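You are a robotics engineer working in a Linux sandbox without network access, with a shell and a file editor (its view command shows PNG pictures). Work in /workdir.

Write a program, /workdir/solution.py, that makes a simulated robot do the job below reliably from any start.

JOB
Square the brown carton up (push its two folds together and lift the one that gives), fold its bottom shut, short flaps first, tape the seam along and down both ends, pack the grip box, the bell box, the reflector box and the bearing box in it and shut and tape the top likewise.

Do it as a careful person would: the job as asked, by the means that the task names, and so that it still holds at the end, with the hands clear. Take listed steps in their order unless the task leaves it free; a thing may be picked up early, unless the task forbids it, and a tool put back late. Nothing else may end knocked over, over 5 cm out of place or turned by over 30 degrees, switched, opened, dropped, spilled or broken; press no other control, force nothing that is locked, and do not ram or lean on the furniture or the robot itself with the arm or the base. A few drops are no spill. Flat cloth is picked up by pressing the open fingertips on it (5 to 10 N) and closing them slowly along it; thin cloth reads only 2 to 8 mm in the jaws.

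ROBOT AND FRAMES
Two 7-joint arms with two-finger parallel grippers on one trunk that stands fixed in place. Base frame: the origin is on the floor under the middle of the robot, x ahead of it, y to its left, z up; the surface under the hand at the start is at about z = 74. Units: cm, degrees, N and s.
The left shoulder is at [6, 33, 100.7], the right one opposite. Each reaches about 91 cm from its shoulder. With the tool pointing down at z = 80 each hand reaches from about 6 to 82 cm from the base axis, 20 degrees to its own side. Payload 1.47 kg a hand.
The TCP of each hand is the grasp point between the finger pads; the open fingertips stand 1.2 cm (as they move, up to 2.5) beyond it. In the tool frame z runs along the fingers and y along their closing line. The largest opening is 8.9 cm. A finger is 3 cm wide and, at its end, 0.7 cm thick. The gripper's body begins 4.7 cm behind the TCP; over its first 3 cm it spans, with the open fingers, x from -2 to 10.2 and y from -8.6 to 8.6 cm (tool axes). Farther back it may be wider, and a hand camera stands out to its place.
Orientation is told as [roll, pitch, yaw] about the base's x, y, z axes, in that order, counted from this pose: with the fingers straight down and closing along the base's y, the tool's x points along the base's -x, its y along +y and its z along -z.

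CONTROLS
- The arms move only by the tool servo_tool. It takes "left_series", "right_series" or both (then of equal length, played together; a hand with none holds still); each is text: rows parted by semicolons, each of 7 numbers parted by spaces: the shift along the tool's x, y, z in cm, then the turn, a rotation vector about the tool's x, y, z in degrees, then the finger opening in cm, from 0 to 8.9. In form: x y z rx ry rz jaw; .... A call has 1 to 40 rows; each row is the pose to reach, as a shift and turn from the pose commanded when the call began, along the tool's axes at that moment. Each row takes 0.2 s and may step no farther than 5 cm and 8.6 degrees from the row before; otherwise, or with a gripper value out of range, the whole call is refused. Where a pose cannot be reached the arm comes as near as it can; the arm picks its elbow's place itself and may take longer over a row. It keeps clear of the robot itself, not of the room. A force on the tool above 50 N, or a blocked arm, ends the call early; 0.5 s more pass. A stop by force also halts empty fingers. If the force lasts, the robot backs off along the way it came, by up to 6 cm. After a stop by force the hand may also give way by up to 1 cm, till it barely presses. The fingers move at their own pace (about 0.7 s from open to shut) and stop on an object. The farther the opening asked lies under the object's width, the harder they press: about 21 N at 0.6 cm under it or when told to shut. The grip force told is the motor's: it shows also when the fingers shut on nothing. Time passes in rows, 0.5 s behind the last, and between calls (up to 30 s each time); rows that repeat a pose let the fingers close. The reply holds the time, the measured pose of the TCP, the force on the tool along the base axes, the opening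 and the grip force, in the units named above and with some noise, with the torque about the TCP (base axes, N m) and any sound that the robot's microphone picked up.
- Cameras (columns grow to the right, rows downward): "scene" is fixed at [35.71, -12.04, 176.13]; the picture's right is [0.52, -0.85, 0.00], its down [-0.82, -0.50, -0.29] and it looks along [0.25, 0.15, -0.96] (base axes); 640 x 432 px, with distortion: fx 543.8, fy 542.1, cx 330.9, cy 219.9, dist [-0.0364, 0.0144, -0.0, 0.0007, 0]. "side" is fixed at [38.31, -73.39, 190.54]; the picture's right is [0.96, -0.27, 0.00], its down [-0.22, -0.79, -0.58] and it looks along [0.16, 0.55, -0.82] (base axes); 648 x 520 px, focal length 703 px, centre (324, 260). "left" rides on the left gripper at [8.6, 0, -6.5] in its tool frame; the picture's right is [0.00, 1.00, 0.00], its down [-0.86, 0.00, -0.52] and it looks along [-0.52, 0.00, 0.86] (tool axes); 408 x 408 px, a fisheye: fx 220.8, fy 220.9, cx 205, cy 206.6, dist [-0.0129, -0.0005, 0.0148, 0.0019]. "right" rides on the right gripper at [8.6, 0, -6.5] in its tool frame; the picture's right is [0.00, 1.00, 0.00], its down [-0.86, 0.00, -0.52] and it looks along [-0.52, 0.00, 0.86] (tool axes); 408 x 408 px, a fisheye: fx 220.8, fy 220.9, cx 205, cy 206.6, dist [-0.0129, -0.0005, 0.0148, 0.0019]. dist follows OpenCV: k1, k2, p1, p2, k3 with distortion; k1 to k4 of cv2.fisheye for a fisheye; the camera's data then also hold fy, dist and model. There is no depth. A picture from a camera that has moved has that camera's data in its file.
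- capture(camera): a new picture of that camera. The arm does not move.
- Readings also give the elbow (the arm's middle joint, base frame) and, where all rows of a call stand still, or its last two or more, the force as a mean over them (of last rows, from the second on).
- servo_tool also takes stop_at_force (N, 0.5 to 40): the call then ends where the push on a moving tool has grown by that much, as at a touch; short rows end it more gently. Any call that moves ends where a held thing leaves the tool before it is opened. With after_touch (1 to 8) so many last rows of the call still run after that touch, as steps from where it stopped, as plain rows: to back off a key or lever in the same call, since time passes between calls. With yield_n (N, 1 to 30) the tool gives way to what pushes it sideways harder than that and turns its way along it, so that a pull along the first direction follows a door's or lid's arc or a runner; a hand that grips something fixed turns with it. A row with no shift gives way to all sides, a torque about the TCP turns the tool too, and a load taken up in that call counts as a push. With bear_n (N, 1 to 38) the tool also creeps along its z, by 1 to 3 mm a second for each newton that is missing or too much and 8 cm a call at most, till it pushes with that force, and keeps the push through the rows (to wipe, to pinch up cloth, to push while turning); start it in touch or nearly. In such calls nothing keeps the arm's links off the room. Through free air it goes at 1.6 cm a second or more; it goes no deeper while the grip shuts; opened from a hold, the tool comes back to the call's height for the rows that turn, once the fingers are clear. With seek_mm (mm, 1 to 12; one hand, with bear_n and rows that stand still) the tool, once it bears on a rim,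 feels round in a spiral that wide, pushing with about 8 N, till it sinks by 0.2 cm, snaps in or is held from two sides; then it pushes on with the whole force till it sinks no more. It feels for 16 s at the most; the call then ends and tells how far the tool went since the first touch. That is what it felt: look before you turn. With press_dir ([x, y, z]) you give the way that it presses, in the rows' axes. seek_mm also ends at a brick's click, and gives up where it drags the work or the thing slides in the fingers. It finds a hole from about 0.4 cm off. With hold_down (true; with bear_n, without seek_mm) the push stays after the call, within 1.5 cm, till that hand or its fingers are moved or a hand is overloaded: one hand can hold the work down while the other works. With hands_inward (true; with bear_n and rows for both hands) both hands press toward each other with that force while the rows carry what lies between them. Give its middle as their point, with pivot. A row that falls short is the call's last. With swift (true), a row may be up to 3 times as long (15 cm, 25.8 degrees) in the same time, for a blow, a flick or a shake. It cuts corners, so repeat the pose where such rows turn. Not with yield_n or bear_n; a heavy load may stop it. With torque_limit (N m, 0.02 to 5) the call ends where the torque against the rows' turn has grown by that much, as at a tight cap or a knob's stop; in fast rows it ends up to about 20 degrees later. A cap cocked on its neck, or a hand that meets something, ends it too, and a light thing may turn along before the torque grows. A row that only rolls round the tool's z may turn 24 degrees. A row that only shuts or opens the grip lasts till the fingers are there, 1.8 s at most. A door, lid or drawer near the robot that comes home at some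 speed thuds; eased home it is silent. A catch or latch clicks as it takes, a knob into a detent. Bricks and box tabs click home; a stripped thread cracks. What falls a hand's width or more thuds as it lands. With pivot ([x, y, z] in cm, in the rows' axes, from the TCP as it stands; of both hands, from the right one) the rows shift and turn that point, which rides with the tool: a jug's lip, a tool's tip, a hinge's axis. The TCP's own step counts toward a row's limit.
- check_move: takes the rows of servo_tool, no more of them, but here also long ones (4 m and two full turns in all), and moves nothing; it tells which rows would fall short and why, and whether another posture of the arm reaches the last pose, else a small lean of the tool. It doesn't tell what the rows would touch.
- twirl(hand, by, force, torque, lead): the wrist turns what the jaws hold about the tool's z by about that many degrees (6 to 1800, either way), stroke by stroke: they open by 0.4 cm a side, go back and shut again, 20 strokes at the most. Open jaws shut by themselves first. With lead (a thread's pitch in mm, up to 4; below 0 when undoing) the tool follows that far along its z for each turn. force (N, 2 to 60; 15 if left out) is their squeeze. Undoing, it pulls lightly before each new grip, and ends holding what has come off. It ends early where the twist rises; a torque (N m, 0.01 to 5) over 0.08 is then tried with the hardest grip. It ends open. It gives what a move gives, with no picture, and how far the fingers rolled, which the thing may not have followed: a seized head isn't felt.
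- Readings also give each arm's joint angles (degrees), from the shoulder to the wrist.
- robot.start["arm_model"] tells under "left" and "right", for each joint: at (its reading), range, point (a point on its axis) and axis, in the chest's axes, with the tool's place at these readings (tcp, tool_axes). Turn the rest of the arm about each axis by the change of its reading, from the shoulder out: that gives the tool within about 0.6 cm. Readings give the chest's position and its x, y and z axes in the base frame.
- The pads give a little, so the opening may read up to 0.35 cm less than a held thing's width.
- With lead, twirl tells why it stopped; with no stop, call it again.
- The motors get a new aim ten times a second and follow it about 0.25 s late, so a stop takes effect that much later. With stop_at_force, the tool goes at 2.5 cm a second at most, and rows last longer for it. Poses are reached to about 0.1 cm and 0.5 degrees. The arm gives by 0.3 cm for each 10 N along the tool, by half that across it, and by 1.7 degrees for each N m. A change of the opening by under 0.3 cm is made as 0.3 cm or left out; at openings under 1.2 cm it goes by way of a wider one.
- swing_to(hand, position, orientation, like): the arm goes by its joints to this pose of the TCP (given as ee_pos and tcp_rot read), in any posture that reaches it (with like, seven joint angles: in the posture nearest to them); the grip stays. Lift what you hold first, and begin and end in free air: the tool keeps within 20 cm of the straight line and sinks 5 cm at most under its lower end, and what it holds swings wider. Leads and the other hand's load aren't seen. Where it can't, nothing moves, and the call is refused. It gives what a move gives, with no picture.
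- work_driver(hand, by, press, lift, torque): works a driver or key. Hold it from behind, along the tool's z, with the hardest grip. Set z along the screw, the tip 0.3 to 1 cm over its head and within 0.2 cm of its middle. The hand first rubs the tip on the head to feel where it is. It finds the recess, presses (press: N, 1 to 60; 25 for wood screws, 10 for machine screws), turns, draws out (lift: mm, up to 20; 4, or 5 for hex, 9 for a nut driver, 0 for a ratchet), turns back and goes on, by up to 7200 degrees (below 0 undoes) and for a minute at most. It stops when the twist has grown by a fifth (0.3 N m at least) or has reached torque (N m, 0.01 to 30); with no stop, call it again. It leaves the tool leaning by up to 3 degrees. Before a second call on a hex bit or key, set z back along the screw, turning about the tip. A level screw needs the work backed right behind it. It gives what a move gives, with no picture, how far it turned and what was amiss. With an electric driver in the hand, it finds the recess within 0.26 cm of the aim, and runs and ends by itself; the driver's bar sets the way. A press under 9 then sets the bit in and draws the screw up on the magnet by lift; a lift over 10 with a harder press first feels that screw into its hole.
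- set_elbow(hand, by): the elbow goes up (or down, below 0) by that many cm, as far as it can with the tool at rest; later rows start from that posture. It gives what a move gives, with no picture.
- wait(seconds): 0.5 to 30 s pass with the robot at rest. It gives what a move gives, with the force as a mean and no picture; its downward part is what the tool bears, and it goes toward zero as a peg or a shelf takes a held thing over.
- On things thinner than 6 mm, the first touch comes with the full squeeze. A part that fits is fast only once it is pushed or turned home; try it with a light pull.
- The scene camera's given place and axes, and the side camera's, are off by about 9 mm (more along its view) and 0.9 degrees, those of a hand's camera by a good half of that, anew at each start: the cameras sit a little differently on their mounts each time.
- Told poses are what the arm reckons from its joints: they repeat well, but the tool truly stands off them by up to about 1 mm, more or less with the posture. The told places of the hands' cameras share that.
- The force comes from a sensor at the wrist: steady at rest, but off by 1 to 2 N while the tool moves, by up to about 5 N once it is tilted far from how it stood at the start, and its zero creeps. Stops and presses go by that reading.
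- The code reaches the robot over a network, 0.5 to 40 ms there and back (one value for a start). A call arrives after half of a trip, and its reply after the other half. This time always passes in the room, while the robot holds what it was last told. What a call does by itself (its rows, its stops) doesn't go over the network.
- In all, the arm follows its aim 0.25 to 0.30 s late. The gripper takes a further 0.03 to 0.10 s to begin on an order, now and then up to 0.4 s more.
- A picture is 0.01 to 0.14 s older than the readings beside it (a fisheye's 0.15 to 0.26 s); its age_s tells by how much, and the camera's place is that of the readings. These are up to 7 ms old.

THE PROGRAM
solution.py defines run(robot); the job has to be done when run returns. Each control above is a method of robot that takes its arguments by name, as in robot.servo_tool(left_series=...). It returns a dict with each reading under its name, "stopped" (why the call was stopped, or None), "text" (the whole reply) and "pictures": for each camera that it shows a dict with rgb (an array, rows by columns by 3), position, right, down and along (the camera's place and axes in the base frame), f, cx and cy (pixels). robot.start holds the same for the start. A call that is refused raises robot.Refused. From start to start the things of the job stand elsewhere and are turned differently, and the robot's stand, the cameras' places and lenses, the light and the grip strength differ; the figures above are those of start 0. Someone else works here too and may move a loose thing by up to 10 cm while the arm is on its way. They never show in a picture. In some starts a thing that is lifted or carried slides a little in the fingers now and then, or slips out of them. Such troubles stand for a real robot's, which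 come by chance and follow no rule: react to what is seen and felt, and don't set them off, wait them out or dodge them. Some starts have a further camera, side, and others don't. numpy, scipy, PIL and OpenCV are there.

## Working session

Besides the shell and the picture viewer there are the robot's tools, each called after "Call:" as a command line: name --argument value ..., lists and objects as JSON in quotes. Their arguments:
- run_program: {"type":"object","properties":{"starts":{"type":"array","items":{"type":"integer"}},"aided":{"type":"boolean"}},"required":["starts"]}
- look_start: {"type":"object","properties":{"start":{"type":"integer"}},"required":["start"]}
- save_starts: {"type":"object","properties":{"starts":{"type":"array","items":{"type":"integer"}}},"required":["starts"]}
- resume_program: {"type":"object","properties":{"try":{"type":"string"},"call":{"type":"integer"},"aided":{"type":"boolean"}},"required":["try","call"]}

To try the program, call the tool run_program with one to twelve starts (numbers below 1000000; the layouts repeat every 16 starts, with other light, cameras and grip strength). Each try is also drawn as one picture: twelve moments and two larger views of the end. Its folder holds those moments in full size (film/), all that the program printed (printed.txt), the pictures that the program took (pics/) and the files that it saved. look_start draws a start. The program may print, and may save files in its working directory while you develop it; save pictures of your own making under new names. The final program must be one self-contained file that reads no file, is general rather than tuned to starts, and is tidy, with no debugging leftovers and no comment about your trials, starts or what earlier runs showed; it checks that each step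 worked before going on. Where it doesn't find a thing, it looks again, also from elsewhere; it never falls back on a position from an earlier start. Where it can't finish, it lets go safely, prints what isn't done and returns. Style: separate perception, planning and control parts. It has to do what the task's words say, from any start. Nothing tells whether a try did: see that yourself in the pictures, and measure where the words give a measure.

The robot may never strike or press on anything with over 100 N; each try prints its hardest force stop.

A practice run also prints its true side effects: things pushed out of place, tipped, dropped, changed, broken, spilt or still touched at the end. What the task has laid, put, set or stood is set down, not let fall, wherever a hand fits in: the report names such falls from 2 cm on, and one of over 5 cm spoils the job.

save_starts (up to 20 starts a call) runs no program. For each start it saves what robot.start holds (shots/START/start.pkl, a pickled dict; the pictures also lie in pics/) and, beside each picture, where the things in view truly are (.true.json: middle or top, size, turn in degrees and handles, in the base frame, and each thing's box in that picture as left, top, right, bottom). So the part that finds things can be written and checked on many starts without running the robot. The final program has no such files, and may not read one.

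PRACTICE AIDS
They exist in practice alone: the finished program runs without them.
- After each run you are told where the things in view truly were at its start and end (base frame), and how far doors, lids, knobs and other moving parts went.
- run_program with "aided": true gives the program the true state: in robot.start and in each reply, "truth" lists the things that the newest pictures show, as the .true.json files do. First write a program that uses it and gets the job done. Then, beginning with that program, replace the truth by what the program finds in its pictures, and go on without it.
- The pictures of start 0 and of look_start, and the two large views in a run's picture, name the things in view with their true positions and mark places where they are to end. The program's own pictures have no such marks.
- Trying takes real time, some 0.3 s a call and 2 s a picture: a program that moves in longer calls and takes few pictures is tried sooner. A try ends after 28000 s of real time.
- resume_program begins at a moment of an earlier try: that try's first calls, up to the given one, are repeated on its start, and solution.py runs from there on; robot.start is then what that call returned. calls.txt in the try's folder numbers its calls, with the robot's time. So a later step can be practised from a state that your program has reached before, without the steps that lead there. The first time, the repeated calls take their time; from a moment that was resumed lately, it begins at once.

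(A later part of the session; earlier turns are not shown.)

```bash
cd /workdir/dev/src; cat c_see.py d_kin.py
```

```text
# ======================================================================================
# Perception: pictures and the fit of a shape's outline to them
# ======================================================================================

def grey_of(pixels, cast):
    """The usual colour of those pixels that are grey, given roughly the colour that greys have."""
    for spread in (0.3, 0.15):
        share = pixels / cast
        dull = (np.ptp(share, axis=1) < spread * share.max(1)) & (pixels.max(1) > 40) & (pixels.max(1) < 200)
        if dull.sum() > 50:
            cast = np.median(pixels[dull], 0)
    return cast


class Picture:
    """One picture of a hand's fisheye camera, its colours scaled so that the table is a neutral 1.

    mount is that camera's error of place and axes, shared by all its pictures; cast is the table's colour in them,
    if that is known yet.
    """

    def __init__(self, data, mount, cast=None):
        self.mount = mount
        self.told_place = vec(*data['position'])
        self.told_axes = np.column_stack([data['right'], data['down'], data['along']])
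        self.focal = vec(data['f'], data.get('fy', data['f']))
        self.centre = vec(data['cx'], data['cy'])
        self.warp = np.r_[np.asarray(data.get('dist', (0, 0, 0, 0)))[3::-1], 1]
        rgb = cv2.GaussianBlur(np.asarray(data['rgb'], np.float32), (0, 0), 0.7)
        self.size = vec(*rgb.shape[1::-1])
        rows, columns = np.mgrid[0:rgb.shape[0]:4, 0:rgb.shape[1]:4]
        pixels = rgb[rows, columns][self.clear(np.stack([columns, rows], -1))]
        self.cast = grey_of(pixels, vec(1, 1, 1)) if cast is None else cast
        self.rgb = rgb / np.float32(self.cast * grey_of(pixels, self.cast)[1] / self.cast[1])
        self.hsv = cv2.cvtColor(self.rgb, cv2.COLOR_RGB2HSV)

    def frame(self):
        return self.told_place + self.told_axes @ self.mount[:3], turned(self.told_axes, self.mount[3:])

    def project(self, points):
        place, axes = self.frame()
        local = (points - place) @ axes
        side = np.linalg.norm(local[..., :2], axis=-1, keepdims=True) + 1e-9
        angle = np.minimum(np.arctan2(side, local[..., 2:]), 1.5)
        return self.centre + self.focal * local[..., :2] / side * angle * np.polyval(self.warp, angle ** 2)

    def rays(self, pixels):
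        """The directions in which these pixels look."""
        flat = (pixels - self.centre) / self.focal
        radius = np.linalg.norm(flat, axis=1, keepdims=True) + 1e-9
        angles = np.linspace(0, 1.5, 60)
        angle = np.interp(radius, angles * np.polyval(self.warp, angles ** 2), angles)
        return np.hstack([flat / radius * np.sin(angle), np.cos(angle)]) @ self.frame()[1].T

    def clear(self, pixels):
        """Which pixels lie in the picture and are not hidden by the hand itself."""
        across, down = np.moveaxis((pixels - self.centre) / self.focal, -1, 0)
        inside = np.all((pixels > 2) & (pixels < self.size - 3), -1) & (np.hypot(across, down) < 1.0)
        return inside & ((down < 0.08) | ((np.abs(across) < 0.22) & (down < 0.5)))

    def mask(self, tint):
        """Which pixels have the tint; very bright ones may be paler, as the camera washes them out."""
        hue, saturation, value = np.moveaxis(self.hsv, -1, 0)
        return ((np.abs(wrap(hue - tint.hue)) < tint.spread) & (value > 0.25) & (saturation <= tint.saturation[1])
                & (saturation * np.maximum(value / 1.6, 1) > tint.saturation[0])).astype(np.float32)

    def strength(self, tint):
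        """How much of the tint's hue each pixel holds; greys give 0."""
        hue, saturation, value = np.moveaxis(self.hsv, -1, 0)
        return saturation * value * np.exp(-(wrap(hue - tint.hue) / (tint.spread + 7)) ** 2)


def sample(image, pixels):
    """The image's values at these pixels, interpolated."""
    flat = np.float32(pixels).reshape(-1, 1, 2)
    parts = [cv2.remap(image, flat[i:i + 30000], None, cv2.INTER_LINEAR) for i in range(0, len(flat), 30000)]
    return np.concatenate(parts or [np.zeros(0)]).reshape(pixels.shape[:-1] + image.shape[2:])


def edge_marks(blocks, spacing):
    """Points along the blocks' edges, each as its block, its place in that block and the edge's direction."""
    marks = []
    for i, (_, _, half) in enumerate(blocks):
        for axis in np.flatnonzero(half > 0.5):
            count = math.ceil(2 * half[axis] / spacing)
            for signs in ((1, 1), (1, -1), (-1, 1), (-1, -1)):
                marks += [(i, half * np.insert(vec(*signs), axis, k), np.eye(3)[axis])
                          for k in (np.arange(count) + 0.5) / count * 2 - 1]
    return [np.array(part) for part in zip(*marks)]


def block_points(blocks, index, local):
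    centres, axes, _ = map(np.array, zip(*blocks))
    return centres[index] + np.einsum('nij,nj->ni', axes[index], local)


def blocked(blocks, eye, points):
    """Which lines of sight through these points meet a block."""
    centres, axes, halves = map(np.array, zip(*blocks))
    start = np.einsum('mji,mj->mi', axes, eye - centres)
    way = np.einsum('mji,nj->nmi', axes, points - eye) + 1e-12
    ends = (-halves - start) / way, (halves - start) / way
    return (np.minimum(*ends).max(2) < np.maximum(*ends).min(2)).any(1)


def outline(picture, blocks, marks):
    """The marks on the blocks' outline in a picture: their numbers, pixels and outward normals."""
    index, local, direction = marks
    points = block_points(blocks, index, local)
    along = block_points(blocks, index, local + direction) - points
    eye = picture.frame()[0]
    out = np.cross(along, points - eye)
    out /= np.linalg.norm(out, axis=1, keepdims=True) + 1e-9
    out[blocked(blocks, eye, points + 0.03 * out)] *= -1
    pixels = picture.project(points)
    keep = np.flatnonzero(picture.clear(pixels))
    for offset, solid in ((0.03, False), (0.4, False), (0.9, False), (-0.5, True)):
        keep = keep[blocked(blocks, eye, points[keep] + offset * out[keep]) == solid]
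    tangents = picture.project(points[keep] + 0.1 * along[keep]) - pixels[keep]
    normals = tangents[:, ::-1] * [1, -1] / (np.linalg.norm(tangents, axis=1, keepdims=True) + 1e-9)
    outward = picture.project(points[keep] + 0.1 * out[keep]) - pixels[keep]
    return keep, pixels[keep], normals * np.sign((normals * outward).sum(1, keepdims=True))


def colour_edges(picture, tint, pixels, normals, reach):
    """Where, along each normal, the tint gives way to something else; nan where it doesn't."""
    offsets = np.arange(-reach - 3, reach + 3.1, 0.5)
    line = pixels[:, None] + offsets[:, None] * normals[:, None]
    strength, tinted = sample(picture.strength(tint), line), sample(picture.mask(tint), line)
    drop = np.maximum(strength[:, 4:-8] - strength[:, 8:-4], 0)
    real = (np.maximum(tinted[:, :-12], tinted[:, 3:-9]) > 0.5) & (strength[:, 12:] < 0.5 * strength[:, 1:-11])
    offsets = offsets[6:-6]
    score = drop * real * picture.clear(line[:, 12:]) * np.exp(-(offsets / reach) ** 2)
    weight = drop ** 2 * (np.abs(offsets - offsets[score.argmax(1)][:, None]) < 2.1)
    return np.where(score.max(1) > 0.025, weight @ offsets / (weight.sum(1) + 1e-12), np.nan)


class Fit(namedtuple('Fit', 'values share count')):
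    """The values fitted, the share of the outline that then lies on an edge, and how many marks that is."""

    @property
    def spot(self):
        return Spot(*self.values[:3])

    def is_sure(self, share):
        return self.share > share and self.count > 15


def fit_outline(pictures, shape, tint, start, doubt, mounts=(), spacing=1.0):
    """Fits shape(*values) to the tint's edges in the pictures; doubt says how sure each start value is.

    The cameras' mounts that are named are corrected along with it.
    """
    size = len(start)
    prior = np.r_[start, 0.0, np.zeros(6 * len(mounts))]
    doubt = np.r_[doubt, 0.4, np.tile([0.6] * 3 + [0.6] * 3, len(mounts))]
    values = np.concatenate([prior[:size + 1], *mounts])
    marks = edge_marks(shape(*start), spacing)

    def misses(values, seen):
        for i, mount in enumerate(mounts):
            mount[:] = values[size + 1 + 6 * i:][:6]
        points = block_points(shape(*values[:size]), *marks[:2])
        return np.concatenate([((picture.project(points[keep]) - edges) * normals).sum(1) + values[size]
                               for picture, keep, edges, normals in seen])

    for reach in (14, 10, 7, 5, 4, 3, 3):
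        blocks, seen, total = shape(*values[:size]), [], 0
        for picture in pictures:
            keep, pixels, normals = outline(picture, blocks, marks)
            offsets = colour_edges(picture, tint, pixels, normals, reach)
            found = np.isfinite(offsets)
            seen.append((picture, keep[found], (pixels + offsets[:, None] * normals)[found], normals[found]))
            total += len(keep)
        slope = np.column_stack([misses(values + 0.01 * step, seen) for step in np.eye(len(values))])
        miss = misses(values, seen)
        slope = (slope - miss[:, None]) / 0.01
        change = np.zeros(len(values))
        for _ in range(4):
            weight = 0.5 / (1 + ((miss + slope @ change) / (reach / 4)) ** 2)
            change = np.linalg.solve(slope.T * weight @ slope + np.diag(doubt ** -2),
                                     (prior - values) / doubt ** 2 - slope.T * weight @ miss)
        values = values + change
        miss = misses(values, seen)
    count = int((np.abs(miss) < 1.3).sum())
    return Fit(values[:size], count / max(total, 1), count)


def likely_places(pictures, blocks, tint, around, reach, yaws):
    """The best few x, y, yaw near around for blocks given at the origin, by where the tint is seen."""
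    cell = 0.5 if reach < 15 else 1.0
    index, local, _ = edge_marks(blocks, 3.0)
    points = block_points(blocks, index, local * 0.85)
    points = points[np.random.default_rng(0).permutation(len(points))[:150]]
    low, high = points.min(0) - 3, points.max(0) + 3
    rim = [vec(x, y, high[2] - 3) for x in np.linspace(low[0], high[0], 5) for y in np.linspace(low[1], high[1], 5)
           if x in (low[0], high[0]) or y in (low[1], high[1])]
    weights = np.r_[np.full(len(points), 1 / len(points)), np.full(len(rim), -0.5 / len(rim))]
    points = np.vstack([points, rim])
    points[:, 2] = points[:, 2].round()
    half, margin = round(reach / cell), math.ceil(np.hypot(*points.T[:2]).max() / cell) + 1
    line = np.arange(-half - margin, half + margin + 1) * cell
    ground = np.stack(np.meshgrid(around[0] + line, around[1] + line, [0.0], indexing='ij'), -1)[:, :, 0]
    masks, layers = [picture.mask(tint) for picture in pictures], {}
    for z in set(points[:, 2].astype(int)):
        votes = []
        for picture, mask in zip(pictures, masks):
            pixels = picture.project(ground + z * Z)
            votes.append(np.where(picture.clear(pixels), sample(mask, pixels), 2))
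        layers[z] = np.where(np.min(votes, 0) > 1, 0.2, np.min(votes, 0))
    scores = np.zeros((len(yaws), 2 * half + 1, 2 * half + 1))
    for score, yaw in zip(scores, yaws):
        for (x, y, z), weight in zip(points @ rot(Z, yaw).T, weights):
            i, j = margin + round(x / cell), margin + round(y / cell)
            score += weight * layers[round(z)][i:i + 2 * half + 1, j:j + 2 * half + 1]
    places, apart = [], round(3 / cell)
    while len(places) < 4 and scores.max() > 0.25:
        k, i, j = np.unravel_index(scores.argmax(), scores.shape)
        places.append((around[0] + (i - half) * cell, around[1] + (j - half) * cell, yaws[k]))
        scores[:, max(i - apart, 0):i + apart + 1, max(j - apart, 0):j + apart + 1] = 0
    return places


def best_fit(fits):
    return max(fits, key=lambda fit: fit.count * fit.share ** 2)


def find_shape(pictures, shape, tint, near, reach, turn, extra=(), doubt=(), spacing=1.0):
    """The best fit of shape(x, y, yaw, *extra) within a reach and a turn of the spot near."""
    def fit_from(place):
        return fit_outline(pictures, shape, tint, [*place, *extra], [3, 3, 15, *doubt], spacing=spacing)

    fits = [fit_from(near)]
    if not fits[0].is_sure(0.8):
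        yaws = near.yaw + np.arange(-turn, turn + 1, 6)
        for place in likely_places(pictures, shape(0, 0, 0, *extra), tint, near, reach, yaws):
            fits.append(fit_from(place))
            if fits[-1].is_sure(0.8):
                break
    return best_fit(fits)


def fit_carton(pictures, guess, reach=12, turn=36):
    flaps = 12 if guess.attitude is STANDING else 0.01
    return find_shape(pictures, guess.shape, CARTON_TINT, guess.spot, reach, turn, guess[3:6], (12, flaps, flaps))


def fit_gun(pictures, near, reach=12, turn=48):
    return find_shape(pictures, gun_blocks, GUN_TINT, near, reach, turn, spacing=0.5)


def fit_box(pictures, box, near, floor=TRAY_FLOOR, reach=12):
    """Fits a box on whichever face it lies; the values end with its length, width and height."""
    def shape(*values):
        return box_blocks(*values, floor=floor)

    fits = []
    for size in box.attitudes():
        fit = find_shape(pictures, shape, box.tint, near, reach, 90, size, [0.001] * 3, 0.5)
        fits.append(fit._replace(values=np.r_[fit.values[:3], size]))
        if fit.is_sure(0.7):
            break
    return best_fit(fits)


def seam_cover(pictures, carton):
    """The share of the seam along which both flaps show the tape's fuller colour."""
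    local = np.array([[(x, y, top_of(carton.middle)) for y in (-4.6, -1.0, 1.0, 4.6)] for x in np.linspace(-9, 9, 19)])
    covered = np.zeros(len(local), bool)
    for picture in pictures:
        pixels = picture.project(carton.spot.point(local))
        saturation = sample(picture.hsv[..., 1], pixels)
        covered |= picture.clear(pixels).all(1) & (saturation[:, 1:3].min(1) > saturation[:, ::3].min(1) + 0.12)
    return covered.mean()


def slip_fit(picture, hand, grasp):
    """How the gun in a hand lies off its grasp: its shift and its pitch about the pads, both in its own axes.

    The outline of its hub tells, or the end of its handle if the hub is out of sight.
    """
    def sight_lines(blob):
        pixels = blob[:, 0].astype(float)
        inside = (pixels[:, 1] > 2) & (np.linalg.norm((pixels - picture.centre) / picture.focal, axis=1) < 1.02)
        return picture.rays(pixels[inside]) @ axes

    def misses(values, rays):
        R = rot(Y, values[3])
        start, ways = (eye - grasp.p - values[:3]) @ R + grasp.p - HUB, rays @ R
        return np.r_[np.linalg.norm(start - ways * (start[2] / ways[:, 2:]), axis=1) - HUB_RADIUS, values[1:3] / 5]

    axes = hand.R @ grasp.R.T
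    eye = (picture.frame()[0] - hand.p) @ axes + grasp.p
    mask = cv2.morphologyEx(picture.mask(GLARING_GUN_TINT).astype(np.uint8), cv2.MORPH_OPEN, np.ones((5, 5)))
    blobs = sorted(cv2.findContours(mask, cv2.RETR_EXTERNAL, cv2.CHAIN_APPROX_NONE)[0], key=cv2.contourArea)
    for blob in [blob for blob in blobs[::-1] if cv2.contourArea(blob) > 2500]:
        rays, (column, _, width, height) = sight_lines(blob), cv2.boundingRect(blob)
        if width > 85:
            fit = least_squares(misses, np.zeros(4), loss='soft_l1', f_scale=0.03, x_scale=[1, 1, 1, 8], args=[rays])
            fit = least_squares(misses, fit.x, loss='cauchy', f_scale=0.03, x_scale=[1, 1, 1, 8], args=[rays])
            if np.median(np.abs(fit.fun)) < 0.08:
                return fit.x
        elif height > 150 and column < picture.centre[0] < column + width:
            return vec((eye + rays * (HANDLE_END[2] - eye[2]) / rays[:, 2:])[:, 0].max() - HANDLE_END[0], 0, 0, 0)
    raise Failed('the tape gun is not seen in the hand')


# ======================================================================================
# Perception: what stands on the table
# ======================================================================================

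class Bench:
    """A map of the table: its front edge, and for each kind of obstacle its height and the distance to it."""

    CELL, CORNER, SIZE = 0.5, vec(20, -90), (190, 310)

    def __init__(self, pictures, carton):
        """The flat carton, which lies at this spot in the pictures, is left out."""
        self.ground = np.dstack([np.moveaxis(np.indices(self.SIZE), 0, -1) * self.CELL + self.CORNER,
                                 np.full(self.SIZE, TABLE)])
        rgb, nearest = np.ones(self.SIZE + (3,), np.float32), np.full(self.SIZE, np.inf)
        for picture in pictures:
            pixels = picture.project(self.ground)
            distance = np.linalg.norm(self.ground - picture.frame()[0], axis=-1)
            better = picture.clear(pixels) & (distance < nearest)
            rgb[better], nearest[better] = sample(picture.rgb, pixels)[better], distance[better]
        _, saturation, value = np.moveaxis(cv2.cvtColor(rgb, cv2.COLOR_RGB2HSV), -1, 0)
        bare = np.isfinite(nearest) & (saturation < 0.2) & (value > 0.65) & (value < 1.5)
        rows = cv2.erode(bare.astype(np.uint8), np.ones((5, 1))).argmax(0) - 2
        self.edge = self.CORNER[0] + self.CELL * np.median(rows[np.abs(self.ground[0, :, 1] - carton.y) < 35])
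        local = (self.ground - carton.centre) @ rot(Z, carton.yaw)
        rest = (np.isfinite(nearest) & (self.ground[..., 0] > self.edge + 1.5)
                & np.any(np.abs(local[..., :2]) > [FOLD + 1.5, LONG_HINGE + FLAP + 1.5], -1))
        self.layers = {}
        self.value = np.minimum(value, 1.1)
        self._lay('board', 30, self._hulls(rest & (value > 1.5) & (saturation < 0.25)
                                           & (self.ground[..., 0] > self.edge + 28)), 1)
        self.coloured = rest & (saturation > 0.3) & (value >= 0.55)
        self.rgb = rgb  #DEV

    def _hulls(self, mask):
        filled = np.zeros(self.SIZE, np.uint8)
        for blob in cv2.findContours(mask.astype(np.uint8), cv2.RETR_EXTERNAL, cv2.CHAIN_APPROX_SIMPLE)[0]:
            if cv2.boundingRect(blob)[2] * self.CELL > 16:
                cv2.fillConvexPoly(filled, cv2.convexHull(blob), 1)
        return filled

    def _lay(self, name, height, mask, least):
        mask = cv2.morphologyEx(mask.astype(np.uint8), cv2.MORPH_OPEN, np.ones((least, least)))
        outside, inside = (cv2.distanceTransform(part, cv2.DIST_L2, cv2.DIST_MASK_PRECISE) for part in (1 - mask, mask))
        self.layers[name] = height, np.clip((outside - inside + mask) * self.CELL, -3, 99)

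    def note(self, name, height, mask):
        """Enters a known thing, which then no longer counts among the unknown coloured ones."""
        self._lay(name, height, mask, 1)
        self.coloured &= self.layers[name][1] > 3.5
        self._lay('other things', 7, self.coloured, 5)

    def _under(self, spot, size):
        return np.all(np.abs((self.ground - spot.centre) @ rot(Z, spot.yaw))[..., :2] < size[:2] / 2, -1)

    def note_box(self, box, spot):
        self.note(box.name, box.size[2] + 0.4, self._under(spot, box.size))

    def note_gun(self, spot):
        discs = [np.linalg.norm(self.ground - spot.point(vec(x, y, TABLE)), axis=-1) < r for x, y, r in GUN_DISCS]
        self.note('tape gun', GUN_HEIGHT, np.any(discs, 0))

    def note_carton(self, carton):
        self._lay('carton', 2 * (carton.middle - TABLE) + 5, self._under(carton.spot, vec(LONG + 1, SHORT + 1)), 1)

    def note_tray(self, near):
        """Finds the dark tray by its rim, within a few cm of a place, and enters it."""
        grid = np.meshgrid(*[np.arange(-8, 8.1, 0.5)] * 2, np.arange(0, 180, 3))
        spots = np.stack(grid, -1).reshape(-1, 3) + level(near)
        inner, outer = (self.value[self._cells(rectangle(*TRAY + margin), spots)].mean(1) for margin in (-1.2, 2.4))
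        spot = Spot(*spots[np.argmax(outer - inner)])
        self._lay('tray', 1.4, self._under(spot, TRAY), 1)
        self._lay('tray rim', 1.4, self._under(spot, TRAY) & ~self._under(spot, TRAY - 1.6), 1)

    def _cells(self, points, spots):
        """The cells under the points of each spot's frame."""
        places = (spots[:, :2] - self.CORNER) @ [[1], [1j]] + np.exp(1j * np.radians(spots[:, 2:])) * (points[:, :2] @ [1, 1j])
        return tuple(np.clip(part / self.CELL + 0.5, 0, size - 1).astype(int)
                     for part, size in zip((places.real, places.imag), self.SIZE))

    def forget(self, name):
        self.layers.pop(name, None)

    def clearance(self, points, spots, ignore=()):
        """For each spot, how near the points of its frame come to an obstacle; 5 cm at the most."""
        least = np.full(len(spots), 5.0)
        for name, (height, distance) in self.layers.items():
            near = points[points[:, 2] < TABLE + height + 5]
            if len(near) and name not in ignore:
                beside, above = distance[self._cells(near, spots)], near[:, 2] - TABLE - height
                apart = np.hypot(np.maximum(beside, 0), np.maximum(above, 0)) + np.minimum(np.maximum(beside, above), 0)
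                least = np.minimum(least, apart.min(1))
        return least


# ======================================================================================
# Planning: arm postures
# ======================================================================================

ARM_LENGTH, WRIST_BACK, WRIST_ASIDE = 63.8, 24.7, 7.6
CAMERA_IN_TOOL = vec(8.6, 0, -6.5)
PARKED_WRIST = {'left': vec(36, 36, 130), 'right': vec(36, -42, 130)}


class ArmModel:
    """Kinematics of one arm, used to pick a posture that lasts through a whole path."""

    REST = np.radians([0, 25, 0, 105, 0, 70, 0])

    def __init__(self, hand, start):
        model, chest, frame = start['arm_model'][hand], vec(*start['chest position']), np.transpose(start['chest axes'])
        self.hand = hand
        self.zero = np.radians(model['at'])
        self.low, self.high = np.radians(model['range']).T
        self.points = np.array(model['point']) @ frame.T + chest
        self.shoulder = self.points[0]
        self.axes = np.array([unit(frame @ a) for a in model['axis']])
        self.tcp = frame @ model['tcp'] + chest
        u, _, v = np.linalg.svd(frame @ np.array(model['tool_axes']).T)
        self.tool = u @ v
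        self.skew = np.array([np.cross(np.eye(3), a) for a in self.axes])

    def spare(self, places, pointing):
        """How much reach is left, outward or inward, with the TCP at these places and the tool pointing so."""
        wrist = places - WRIST_BACK * pointing - self.shoulder
        length, along = np.linalg.norm(wrist, axis=-1), (wrist * pointing).sum(-1)
        stretch = np.hypot(np.sqrt(np.abs(length ** 2 - along ** 2)) - WRIST_ASIDE, along)
        return np.minimum(ARM_LENGTH - stretch, length - 24)

    def within_reach(self, pose, margin=1.0):
        """The pose, drawn toward the shoulder as far as it has to be."""
        for _ in range(6):
            lack = margin - self.spare(pose.p, pose.R[:, 2])
            if lack > 0:
                pose = shifted(pose, lack * unit(level(self.shoulder + 25 * X - pose.p + WRIST_BACK * pose.R[:, 2])))
        return pose

    def forward(self, q):
        """Tool place, tool axes, joint points and joint axes for each row of joint angles."""
        turn = np.tile(np.eye(3), (len(q), 1, 1))
        shift = np.zeros((len(q), 3))
        points, axes = [], []
        for i in range(7):
            points.append(turn @ self.points[i] + shift)
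            axes.append(turn @ self.axes[i])
            d = (q[:, i] - self.zero[i])[:, None, None]
            turn = turn @ (np.eye(3) + np.sin(d) * self.skew[i] + (1 - np.cos(d)) * (self.skew[i] @ self.skew[i]))
            shift = points[-1] - turn @ self.points[i]
        return turn @ self.tcp + shift, turn @ self.tool, np.stack(points, 1), np.stack(axes, 1)

    def solve(self, q, pose, rounds, rest=None):
        """Moves each row of joint angles toward the pose by the least turns, as the robot does.

        With rest, the shoulders settle toward these angles. Gives the rows, what they miss by and the elbows.
        """
        for step in range(rounds + 1):
            tcp, tool, points, axes = self.forward(q)
            turn = Rotation.from_matrix(pose.R @ tool.transpose(0, 2, 1)).as_rotvec()
            miss = np.hstack([(pose.p - tcp) / 30, turn])
            if step == rounds:
                return q, 30 * np.linalg.norm(miss, axis=1), points[:, 3]
            jac = np.concatenate([np.cross(axes, tcp[:, None] - points) / 30, axes], 2).transpose(0, 2, 1)
            inverse = jac.transpose(0, 2, 1) @ np.linalg.inv(jac @ jac.transpose(0, 2, 1) + 1e-3 * np.eye(6))
            wish = np.zeros_like(q) if rest is None or step > rounds - 5 else (rest - q) * [0.1, 0.1, 0.3, 0, 0, 0, 0]
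            dq = wish + (inverse @ (miss - (jac @ wish[..., None])[..., 0])[..., None])[..., 0]
            dq *= np.minimum(1, 0.35 / (np.abs(dq).max(1, keepdims=True) + 1e-9))
            q = np.clip(q + dq, self.low, self.high)

    def posture(self, path, now=None):
        """The joint angles at the parking place from which the path is followed best, and the strain of that.

        The strain grows as poses are missed, as joints whirl or come near their limits, and as the elbow
        sinks or comes near the trunk.
        """
        start, path = parked(self.hand, path[0]), [self.within_reach(pose, 0) for pose in thinned(path, 5, 12)]
        seeds = np.array([self.REST + np.radians([-swivel, 0, swivel, 0, a, b, c]) for swivel in (-40, 0, 40)
                          for a in (-110, -40, 40, 110) for b in (0, -110) for c in (-100, 100)])
        first, worst, _ = self.solve(seeds, start, 40, seeds)
        q, room, whirl, stray = first, np.pi, 0, 0
        for pose in between({self.hand: start}, {self.hand: path}, 6, 12)[self.hand]:
            before, (q, miss, elbow) = q, self.solve(q, pose, 4)
            worst = np.maximum(worst, miss)
            room = np.minimum(room, np.delete(np.minimum(q - self.low, self.high - q), 3, 1).min(1))
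            whirl = np.maximum(whirl, np.abs(q - before)[:, 4:].max(1) - 0.5)
            aside = (self.shoulder - elbow) * [0, SIDE[self.hand], 1] - [0, 14, -8]
            stray = np.maximum(stray, aside.max(1))
        strain = 50 * np.maximum(worst - 0.1, 0) + 20 * np.maximum(0.45 - room, 0) + 4 * whirl + stray / 3
        cost = strain + np.abs(first - self.REST) @ [0.4, 0.4, 0.4, 0, 0.3, 0.1, 0.05]
        if now is not None:
            cost += np.abs(first - np.radians(now)) @ [0, 0, 0, 0, 0.2, 0.1, 0.1]
        i = cost.argmin(); self.debug = (np.degrees(first[i]).round().astype(int).tolist(), np.degrees(q[i]).round().astype(int).tolist(), *[round(float(v), 2) for v in (worst[i], np.degrees(room[i]), whirl[i], stray[i], strain[i])])  #DEV
        return np.degrees(first[cost.argmin()]), strain[cost.argmin()]


def parked(hand, pose):
    """The pose with the same orientation in free air above the hand's own side."""
    return pose._replace(p=PARKED_WRIST[hand] + WRIST_BACK * pose.R[:, 2])


def view_pose(eye, target, up, jaw=8.8):
    """The pose that puts the hand's camera at eye, with the target clear of the fingers in its picture."""
    R = axes_from(target - eye, up) @ rot(Y, 13)
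    return Pose(eye - R @ CAMERA_IN_TOOL, R, jaw)
```

```bash
cd /workdir/dev/src; sed -n 1,360p e_plan.py
```

```text
# ======================================================================================
# Planning: the hands' paths for each step
# ======================================================================================
# A plan maps the names of its stages to the poses of each hand in that stage. It is drawn up in the frame
# of the thing that is worked on. A carton's x runs along its long walls, to the end that the left hand takes.

def finger_length(jaw):
    """How far the fingertips stand beyond the TCP."""
    return math.sqrt(5.5 ** 2 - (jaw / 2 - 0.85) ** 2) - 2.95


def hand_points(jaw):
    """Points on the outside of a hand, in its tool frame."""
    tip, half = finger_length(jaw), jaw / 2
    link = [np.interp(jaw, (0, 5, 8.9), values) for values in ((5.1, 7.2, 8.4), (-3.7, -5.1, -6.8))]
    side = [(x, half + y, tip + z) for x in (-1.5, 1.5) for y, z in ((0.7, 0), (1.3, -1.2), (1.3, -4.3))]
    side += [(-0.8, *link), (0.8, *link), (-2, 4.7, -4.7), (3.3, 4.7, -4.7), (-3.2, 4.5, -12), (3.7, 4.5, -12),
             (-5.6, 1.6, -8), (-5.6, 1.6, -10), (-5.6, 1.6, -12), (9.3, 1.3, -6.5), (11, 1.3, -8.3), (-3, 3, -18),
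             (3, 3, -18), (-4, 4, -25), (4, 4, -25)]
    return np.vstack([side, np.multiply(side, [1, -1, 1])])


def touching(point, normal, R, jaw=0.0):
    """The pose in which the fingertips, centred over point, just touch the plane with that normal."""
    stand_off = 1.5 * abs(R[:, 0] @ normal) + (jaw / 2 + 0.65) * abs(R[:, 1] @ normal)
    return Pose(point + stand_off * normal - finger_length(jaw) * R[:, 2], R, jaw)


def leaning(toward, lean, camera):
    """Tool axes with the fingers down, the wrist leaning toward one side and the camera on another."""
    return axes_from(-Z * cos(lean) - toward * sin(lean), camera)


def tipped(pose, toward, angle):
    """The pose with its wrist tipped toward a side, about the pads."""
    R = rot(np.cross(Z, toward), angle) @ pose.R
    return Pose(pose.p + 1.5 * (pose.R[:, 2] - R[:, 2]), R, pose.jaw)


def both(pose_of, values):
    """A stage with pose_of(hand, *value) for each hand and value."""
    return {hand: [pose_of(hand, *value) for value in values] for hand in HANDS}


def one(hand, **stages):
    """A plan for one hand."""
    return {name: {hand: poses} for name, poses in stages.items()}


def plan_at(spot, plan):
    return {name: {hand: [spot.pose(pose) for pose in poses] for hand, poses in stage.items()}
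            for name, stage in plan.items()}


def paths_of(*plans):
    paths = {}
    for plan in plans:
        for stage in plan.values():
            for hand, poses in stage.items():
                paths.setdefault(hand, []).extend(poses)
    return paths


def offset(stage, shifts):
    return {hand: [shifted(pose, shifts[hand]) for pose in poses] for hand, poses in stage.items()}


def slide_plans(start, goal):
    """Two fingertips press on the flat carton and slide it from one spot to another (in the base frame)."""
    def plan(lean):
        def pose(hand, share, up):
            toward = heading(180 - 25 * SIDE[hand])
            point = start.toward(goal, share).point(vec(10 * SIDE[hand], 0, TABLE + 2 * CARD + up))
            return touching(point, Z, leaning(toward, lean, -toward))

        return {'over': both(pose, [(0, 11)]), 'near': both(pose, [(0, 1.5)]), 'press': both(pose, [(0, 0)]),
                'slide': both(pose, [(k, 0) for k in np.linspace(0, 1, 13)]), 'away': both(pose, [(1, 9)])}

    return [plan(lean) for lean in (10, 22, 34)]


def edge_pose(edge, out, lean):
    """Closed fingers that lean outward, with the inner edge of their tips at this place."""
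    R = leaning(out, lean, -Y)
    return Pose(edge + 0.65 * (out * cos(lean) - Z * sin(lean)) - finger_length(0) * R[:, 2], R, 0.0)


def stop_pose(fold, corner, push=0.0):
    """The left fingers as a stop at the carton's low fold; they lean away as the wall rises."""
    lean = np.interp(corner, (10, 30, 95), (4, 9, 45))
    height = np.interp(corner, (10, 30), (0.04, 0.12)) + 1.3 * sin(lean)
    return edge_pose(vec(fold + CARD * sin(min(corner, 90)) - push, 0, TABLE + height), X, lean)


def high_fold(fold, corner):
    return vec(fold - LONG - SHORT * cos(corner) - CARD * sin(corner), 0, TABLE + CARD + SHORT * sin(corner))


def lift_pose(fold, corner, push=0.0):
    """The right fingers against the fold that rises; at first their edge sits in the notch of its hinge."""
    below = np.interp(corner, (2, 30, 70), (0.07, 0.3, 1.2))
    return edge_pose(high_fold(fold, corner) + X * (push + below * min(cos(corner), 0)) - Z * below, -X, 15)


def cradle_pose(fold, corner, down=0.0, inward=0.0):
    """The right fingers astride the fold that rises, so that they can take it on past square."""
    jaw, lean = 5.0, np.interp(corner, (100, 150), (25, 8))
    R = leaning(-X, lean, -Y)
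    over = jaw / cos(lean) if corner < 90 - lean else jaw * (cos(lean) + sin(lean) * cos(corner) / sin(corner))
    tip = high_fold(fold, corner) + X * (max(over, 3.0) + inward) + Z * (CARD - down)
    return Pose(tip - jaw / 2 * (X * cos(lean) + Z * sin(lean)) - finger_length(jaw) * R[:, 2], R, jaw)


OPENING_SHIFT = 11.0


def opening_plan(rise=0.0, squeeze=1.8):
    """Pushes the flat carton's folds together and lifts the right one, while both move to the right."""
    def pose(hand, corner, push, up=0.0):
        fold = FOLD - OPENING_SHIFT * (1 - cos(min(corner, 90)))
        if hand == 'left':
            return shifted(stop_pose(fold, corner, push), up * Z)
        return shifted(lift_pose(fold, corner, push), (up + rise) * Z)

    def arc(corners):
        return both(pose, [(c, np.interp(c, (8, 15, 25, 70), (squeeze, 0.6, 0.2, 0))) for c in corners])

    back = [lift_pose(FOLD - OPENING_SHIFT, corner) for corner in steps(100, 30, 7)]
    return {'over': both(pose, [(2, -0.9, 11)]), 'near': both(pose, [(2, -0.9, 2)]), 'down': both(pose, [(2, -0.9)]),
            'push': both(pose, [(2, 1.0)]), 'give': arc([*steps(2, 20, 0.75), *steps(20, 44, 4)]),
            'undo': both(pose, [(corner, 0.6) for corner in steps(44, 2, 4)]), 'raise': arc(steps(44, 100, 4)),
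            'ease': {'right': back},
            'away': {'left': [shifted(pose('left', 100, -2), 10 * Z)], 'right': [shifted(back[-1], 9 * Z - 2 * X)]}}


def overbend_plan(fold, corner):
    """Bends the half open carton well past square, so that it springs back to square."""
    def pose(hand, angle):
        down = np.interp(angle, (50, 95, 110, 135), (0, 0.5, 0.5, 0.3))
        return stop_pose(fold, angle) if hand == 'left' else cradle_pose(fold, angle, down)

    def beside(gap, up):
        return {'left': [shifted(stop_pose(fold, corner, -gap), up * Z)],
                'right': [cradle_pose(fold, corner, -up, -gap)]}

    last = cradle_pose(fold, 88, -0.2)
    return {'over': beside(1.5, 10), 'near': beside(1.5, 3), 'down': beside(1, 0),
            'raise': both(pose, [(c,) for c in [corner, *steps(corner, 95, 4)]]),
            'leave': {'left': [shifted(pose('left', 95), shift) for shift in (vec(3, 0, 2), vec(9, 0, 16))]},
            'bend': {'right': [pose('right', c) for c in steps(95, 136, 4)]},
            'ease': {'right': [cradle_pose(fold, c, -0.2) for c in steps(132, 88, 4)]},
            'away': {'right': [shifted(last, 8 * Z - 4 * X)]}}


def squeeze_plans(blocks, attitude, out, half, grasp, firsts, cameras, angle=90, way=(HERE,) * 19):
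    """For each hand, its plans to squeeze the carton, turn it about the line between the hands and carry it a way.

    out is the left wall's normal and grasp a point of the carton on that line. A hand stands tilt degrees
    off the line, at first toward the direction that lies first degrees round from straight up.
    """
    def plan(hand, tilt, first, camera):
        def pose(step, gap, up):
            turn = rot(out, angle * step / last)
            normal, lean, axes = out * SIDE[hand], rot(out, first) @ turn @ Z, turn @ attitude
            R = axes_from(-normal * cos(tilt) - lean * sin(tilt), camera * lean)
            tips = (rest_height(blocks, axes) + up) * Z + axes @ grasp + normal * (half + gap)
            return way[step].pose(Pose(tips - finger_length(5) * R[:, 2] - 1.5 * camera * R[:, 0], R, 5.0))

        return one(hand, over=[pose(0, 3, 10)], near=[pose(0, 2, 0)], squeeze=[pose(0, -0.6, 0)],
                   turn=[pose(step, -0.6, 1.0) for step in range(len(way))],
                   lower=[pose(last, -0.6, 0)], loose=[pose(last, 2, 0)], away=[pose(last, 4, 10)])

    last = len(way) - 1
    return [[plan(hand, tilt, first, camera) for tilt in (35, 45) for first in firsts for camera in cameras[hand]]
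            for hand in HANDS]


def stand_up_plans():
    cameras = dict.fromkeys(HANDS, [-1])
    return squeeze_plans(carton_blocks(90), LYING, X, LONG / 2 + CARD, 0 * Z, (-45, -57, -66), cameras)


def flip_plans(attitude):
    """A quarter turn for the carton with one end shut; on its way, its open end points to the robot."""
    grasp, cameras = -2.2 * Z * (attitude is ON_END), {'left': [-1, 1], 'right': [-1]}
    return squeeze_plans(carton_blocks(90, (90,) * 4), attitude, -Y, SHORT / 2 + CARD, grasp, (-50, -62, -72), cameras)


def carry_plans(carton, way):
    """Carries the carton by its long walls along these spots (in the base frame)."""
    blocks, cameras = carton_blocks(90, lower=(carton.lower_flaps,) * 4), dict.fromkeys(HANDS, [-1])
    return squeeze_plans(blocks, carton.attitude, -Y, SHORT / 2 + CARD, 0 * Z, (0, -25, -45), cameras, 0, way)


def flap_pose(hinge, out, R, angle, radius=4.8, gap=0.0, inside=False):
    """Closed fingertips on a flap that has turned inward by angle about its hinge."""
    normal = (out * cos(angle) + Z * sin(angle)) * (-1 if inside else 1)
    return touching(hinge + (Z * cos(angle) - out * sin(angle)) * radius + normal * (CARD / 2 + gap), normal, R)


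def folding_plan(pose, start, end, back):
    """Both hands take their flaps from start to end and let them come back; pose(hand, angle, radius, gap)."""
    ease = both(pose, [(angle,) for angle in steps(end, back, 8)])
    return {'over': both(pose, [(start, 11, 2.5)]), 'near': both(pose, [(start, 4.8, 1.8)]),
            'fold': both(pose, [(angle,) for angle in steps(start - 15, end, 5)]), 'ease': ease,
            'away': {hand: [shifted(poses[-1], 8 * Z)] for hand, poses in ease.items()}}


def short_flap_plans(middle):
    """Bends the short flaps far in, so that they rest level. The first plan is for a carton that stands
    crosswise; in the others the right hand reaches over it to the far flap."""
    def plan(leans, twists, aside):
        def pose(hand, angle, *more):
            out = X * SIDE[hand]
            R = leaning(out, np.interp(angle, (0, 90, 150), leans[hand]), rot(Z, twists[hand]) @ out)
            R = rot(X, aside * SIDE[hand]) @ R
            return flap_pose(out * (LONG + CARD) / 2 + Z * (middle + SHORT_HINGE), out, R, angle, *more)
        return folding_plan(pose, 0, 151, 70)

    return [plan(dict.fromkeys(HANDS, (20, 25, 20)), dict.fromkeys(HANDS, 0), 0),
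            *[plan({'left': (25, 32, 22), 'right': leans}, {'left': 30, 'right': 0}, 8)
              for leans in ((-12, 0, 0), (-22, -5, -5), (-32, -10, -10))]]


def long_hinge(hand, middle):
    out = -Y * SIDE[hand]
    return out * (SHORT + CARD) / 2 + Z * (middle + LONG_HINGE), out


def long_flap_plans(middle, start):
    def plan(toward):
        def pose(hand, *more):
            hinge, out = long_hinge(hand, middle)
            return flap_pose(hinge, out, axes_from(-Z - 0.9 * out - toward[hand] * X, -X), *more)
        return folding_plan(pose, start, 95, 35)

    return [plan({'left': left, 'right': right}) for left, right in ((0, 0), (0.45, 0), (0.3, 0.3))]


def flare_plans(middle):
    """Bends the long flaps outward, which gives a hand room inside the carton."""
    def plan(toward):
        def pose(hand, angle, radius=5.5, gap=0.0):
            hinge, out = long_hinge(hand, middle)
            return flap_pose(hinge, out, axes_from(-Z - 0.5 * out - toward[hand] * X, -X), angle, radius, gap, True)
        ease = both(pose, [(angle,) for angle in steps(-105, -35, 8)])
        return {'over': both(pose, [(0, 11, 1.6)]), 'near': both(pose, [(0, 5.5, 2.3)]),
                'fold': both(pose, [(angle,) for angle in steps(20, -105, 5)]), 'ease': ease,
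                'away': {hand: [shifted(poses[-1], 8 * Z)] for hand, poses in ease.items()}}

    return [plan({'left': left, 'right': right}) for left, right in ((0, 0), (0.4, 0), (0.3, 0.3))]


def haul_plan(grasp, way, rise):
    """The right hand takes a thing by that grasp and slides it along these spots (in the base frame)."""
    over = shifted(grasp, -rise * grasp.R[:, 2])
    return one('right', over=[way[0].pose(over)], down=[way[0].pose(grasp)],
               slide=[spot.pose(grasp._replace(jaw=0.0)) for spot in way],
               away=[way[-1].pose(grasp), way[-1].pose(over)])


def carton_haul_plans(carton, way):
    """The standing carton is taken by its open long flap on the right hand's side."""
    hinge, out = long_hinge('right', carton.middle)
    along = Z * cos(carton.right_flap) - out * sin(carton.right_flap)
    return [haul_plan(Pose(hinge + along * (FLAP - 1.4), axes_from(-along, -X), 4.5), way, 7)]


def gun_drag_plans(way, shoulder):
    """The right hand's shut fingertips press on the gun's hub and slide it along these spots (in the base frame)."""
    def plan(lean, turn):
        def pose(spot, up):
            hub = spot.point(level(HUB) + Z * (TABLE + GUN_HEIGHT + up))
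            toward = unit(level(shoulder - way[0].point(HUB)))
            return touching(hub, Z, leaning(toward, lean, rot(Z, turn) @ -toward))

        return one('right', over=[pose(way[0], 16)], near=[pose(way[0], 1.0)], press=[pose(way[0], 0.1)],
                   slide=[pose(spot, 0.1) for spot in way], away=[pose(way[-1], 16)])

    return [plan(lean, turn) for lean in (10, 25, 40) for turn in (0, 40, -40)]


def gun_haul_plans(way):
    return [haul_plan(Pose(vec(2.6, 0, TABLE + 3.1), leaning(-X, lean, camera), 5.0), way, 17)
            for lean in (0, 20) for camera in (X, -X)]


def hold_plan(top, along, toward, jaw):
    """The left hand's open fingertips press both long flaps flat, its wrist leaning toward one side."""
    R = leaning(toward, 48, -toward)
    over, near, press = (touching(vec(along, 0, top + up) - toward, Z, R, jaw) for up in (11, 5.5, -1.7))
    return one('left', over=[over], near=[near], press=[press],
               away=[shifted(near, toward * 3 - 2 * Y), shifted(over, toward * 3 - 10 * Y)])


def first_hold_plans(top):
    """The fingers stand wide enough to land on the flaps while these still gape."""
    return [hold_plan(top, 5.5, heading(angle), 6.3 / cos(angle)) for angle in (-25, 0, -42, 20)]


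def second_hold_plans(top):
    return [hold_plan(top, -2.6, heading(angle), 6.0) for angle in (-65, -45, -85)]


# The right hand takes the gun by the front of its handle and at a slant, which gives the pads most leverage.
GRASP = Pose(vec(4.6, 0, 3.1), axes_from(-Z, X) @ rot(Y, 25), 0.0)
GUN_POINTS = np.array([(x + r * cos(a), y + r * sin(a), z) for x, y, r in ((*HUB[:2], ROLL_RADIUS), (*ROLLER[:2], 1.2))
                       for a in range(0, 360, 45) for z in (0, GUN_HEIGHT)])
FIRST_PITCH, LAST_PITCHES = 72, (28, 34, 40)
HELD_GUN = (GUN_POINTS - GRASP.p) @ GRASP.R


def holding(axes, point, place):
    """The hand's pose when the gun has these axes and this point of it is at that place."""
    return Pose(place + axes @ (GRASP.p - point), axes @ GRASP.R, 0.0)


def slipped(pose, slip):
    """The hand's pose that makes up for the gun's slip: its shift and its pitch, in its own axes."""
    axes = pose.R @ GRASP.R.T @ rot(Y, -slip[3])
    return Pose(pose.p - axes @ slip[:3], axes @ GRASP.R, pose.jaw)


def rolling_axes(pitch):
    """The gun's axes as it is drawn along x, its handle leading and pitch degrees up."""
    return axes_from(Y, -X * cos(pitch) - Z * sin(pitch))


def gun_plans():
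    """Takes the gun and tips it up about the rim of its roller; held flat, it would twist out of the pads."""
    def plan(swivel, share):
        turn = turn_between(np.eye(3), rot(Z, 180 + swivel) @ rolling_axes(35))
        foot, tipping = level(ROLLER), []
        for k in np.linspace(0, share, 17):
            axes = turned(np.eye(3), k * turn)
            rise = ROLLER_RADIUS * math.hypot(*axes[2, :2]) - 0.2 * (k > 0)
            tipping.append(holding(axes, foot, foot + Z * (TABLE + rise)))
        grasp = tipping[0]._replace(jaw=5.0)
        return one('right', over=[shifted(grasp, -16 * grasp.R[:, 2])], near=[shifted(grasp, -5 * grasp.R[:, 2])],
                   down=[grasp], tip=tipping, away=[shifted(tipping[-1], 9 * Z - 3 * X)])

    return [plan(swivel, share) for swivel, share in ((0, 0.75), (-15, 0.72), (15, 0.75), (-30, 0.68), (-45, 0.66),
                                                      (-30, 0.6))]


Station = namedtuple('Station', 'centre normal pitch push')


def tape_track(top, last_pitch):
    """The roller's stations in four stretches: up the far end, along the seam, off its edge and down the near end.

    It pushes less on the ends, where more would prise the gun out of the jaws.
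    """
    def station(along, height, angle, pitch, push):
        normal = vec(sin(angle), 0, cos(angle))
        return Station(vec(along, 0, top - 0.5 + height) + 1.8 * normal, normal, pitch, push)

    end = LONG / 2 - 0.25
```

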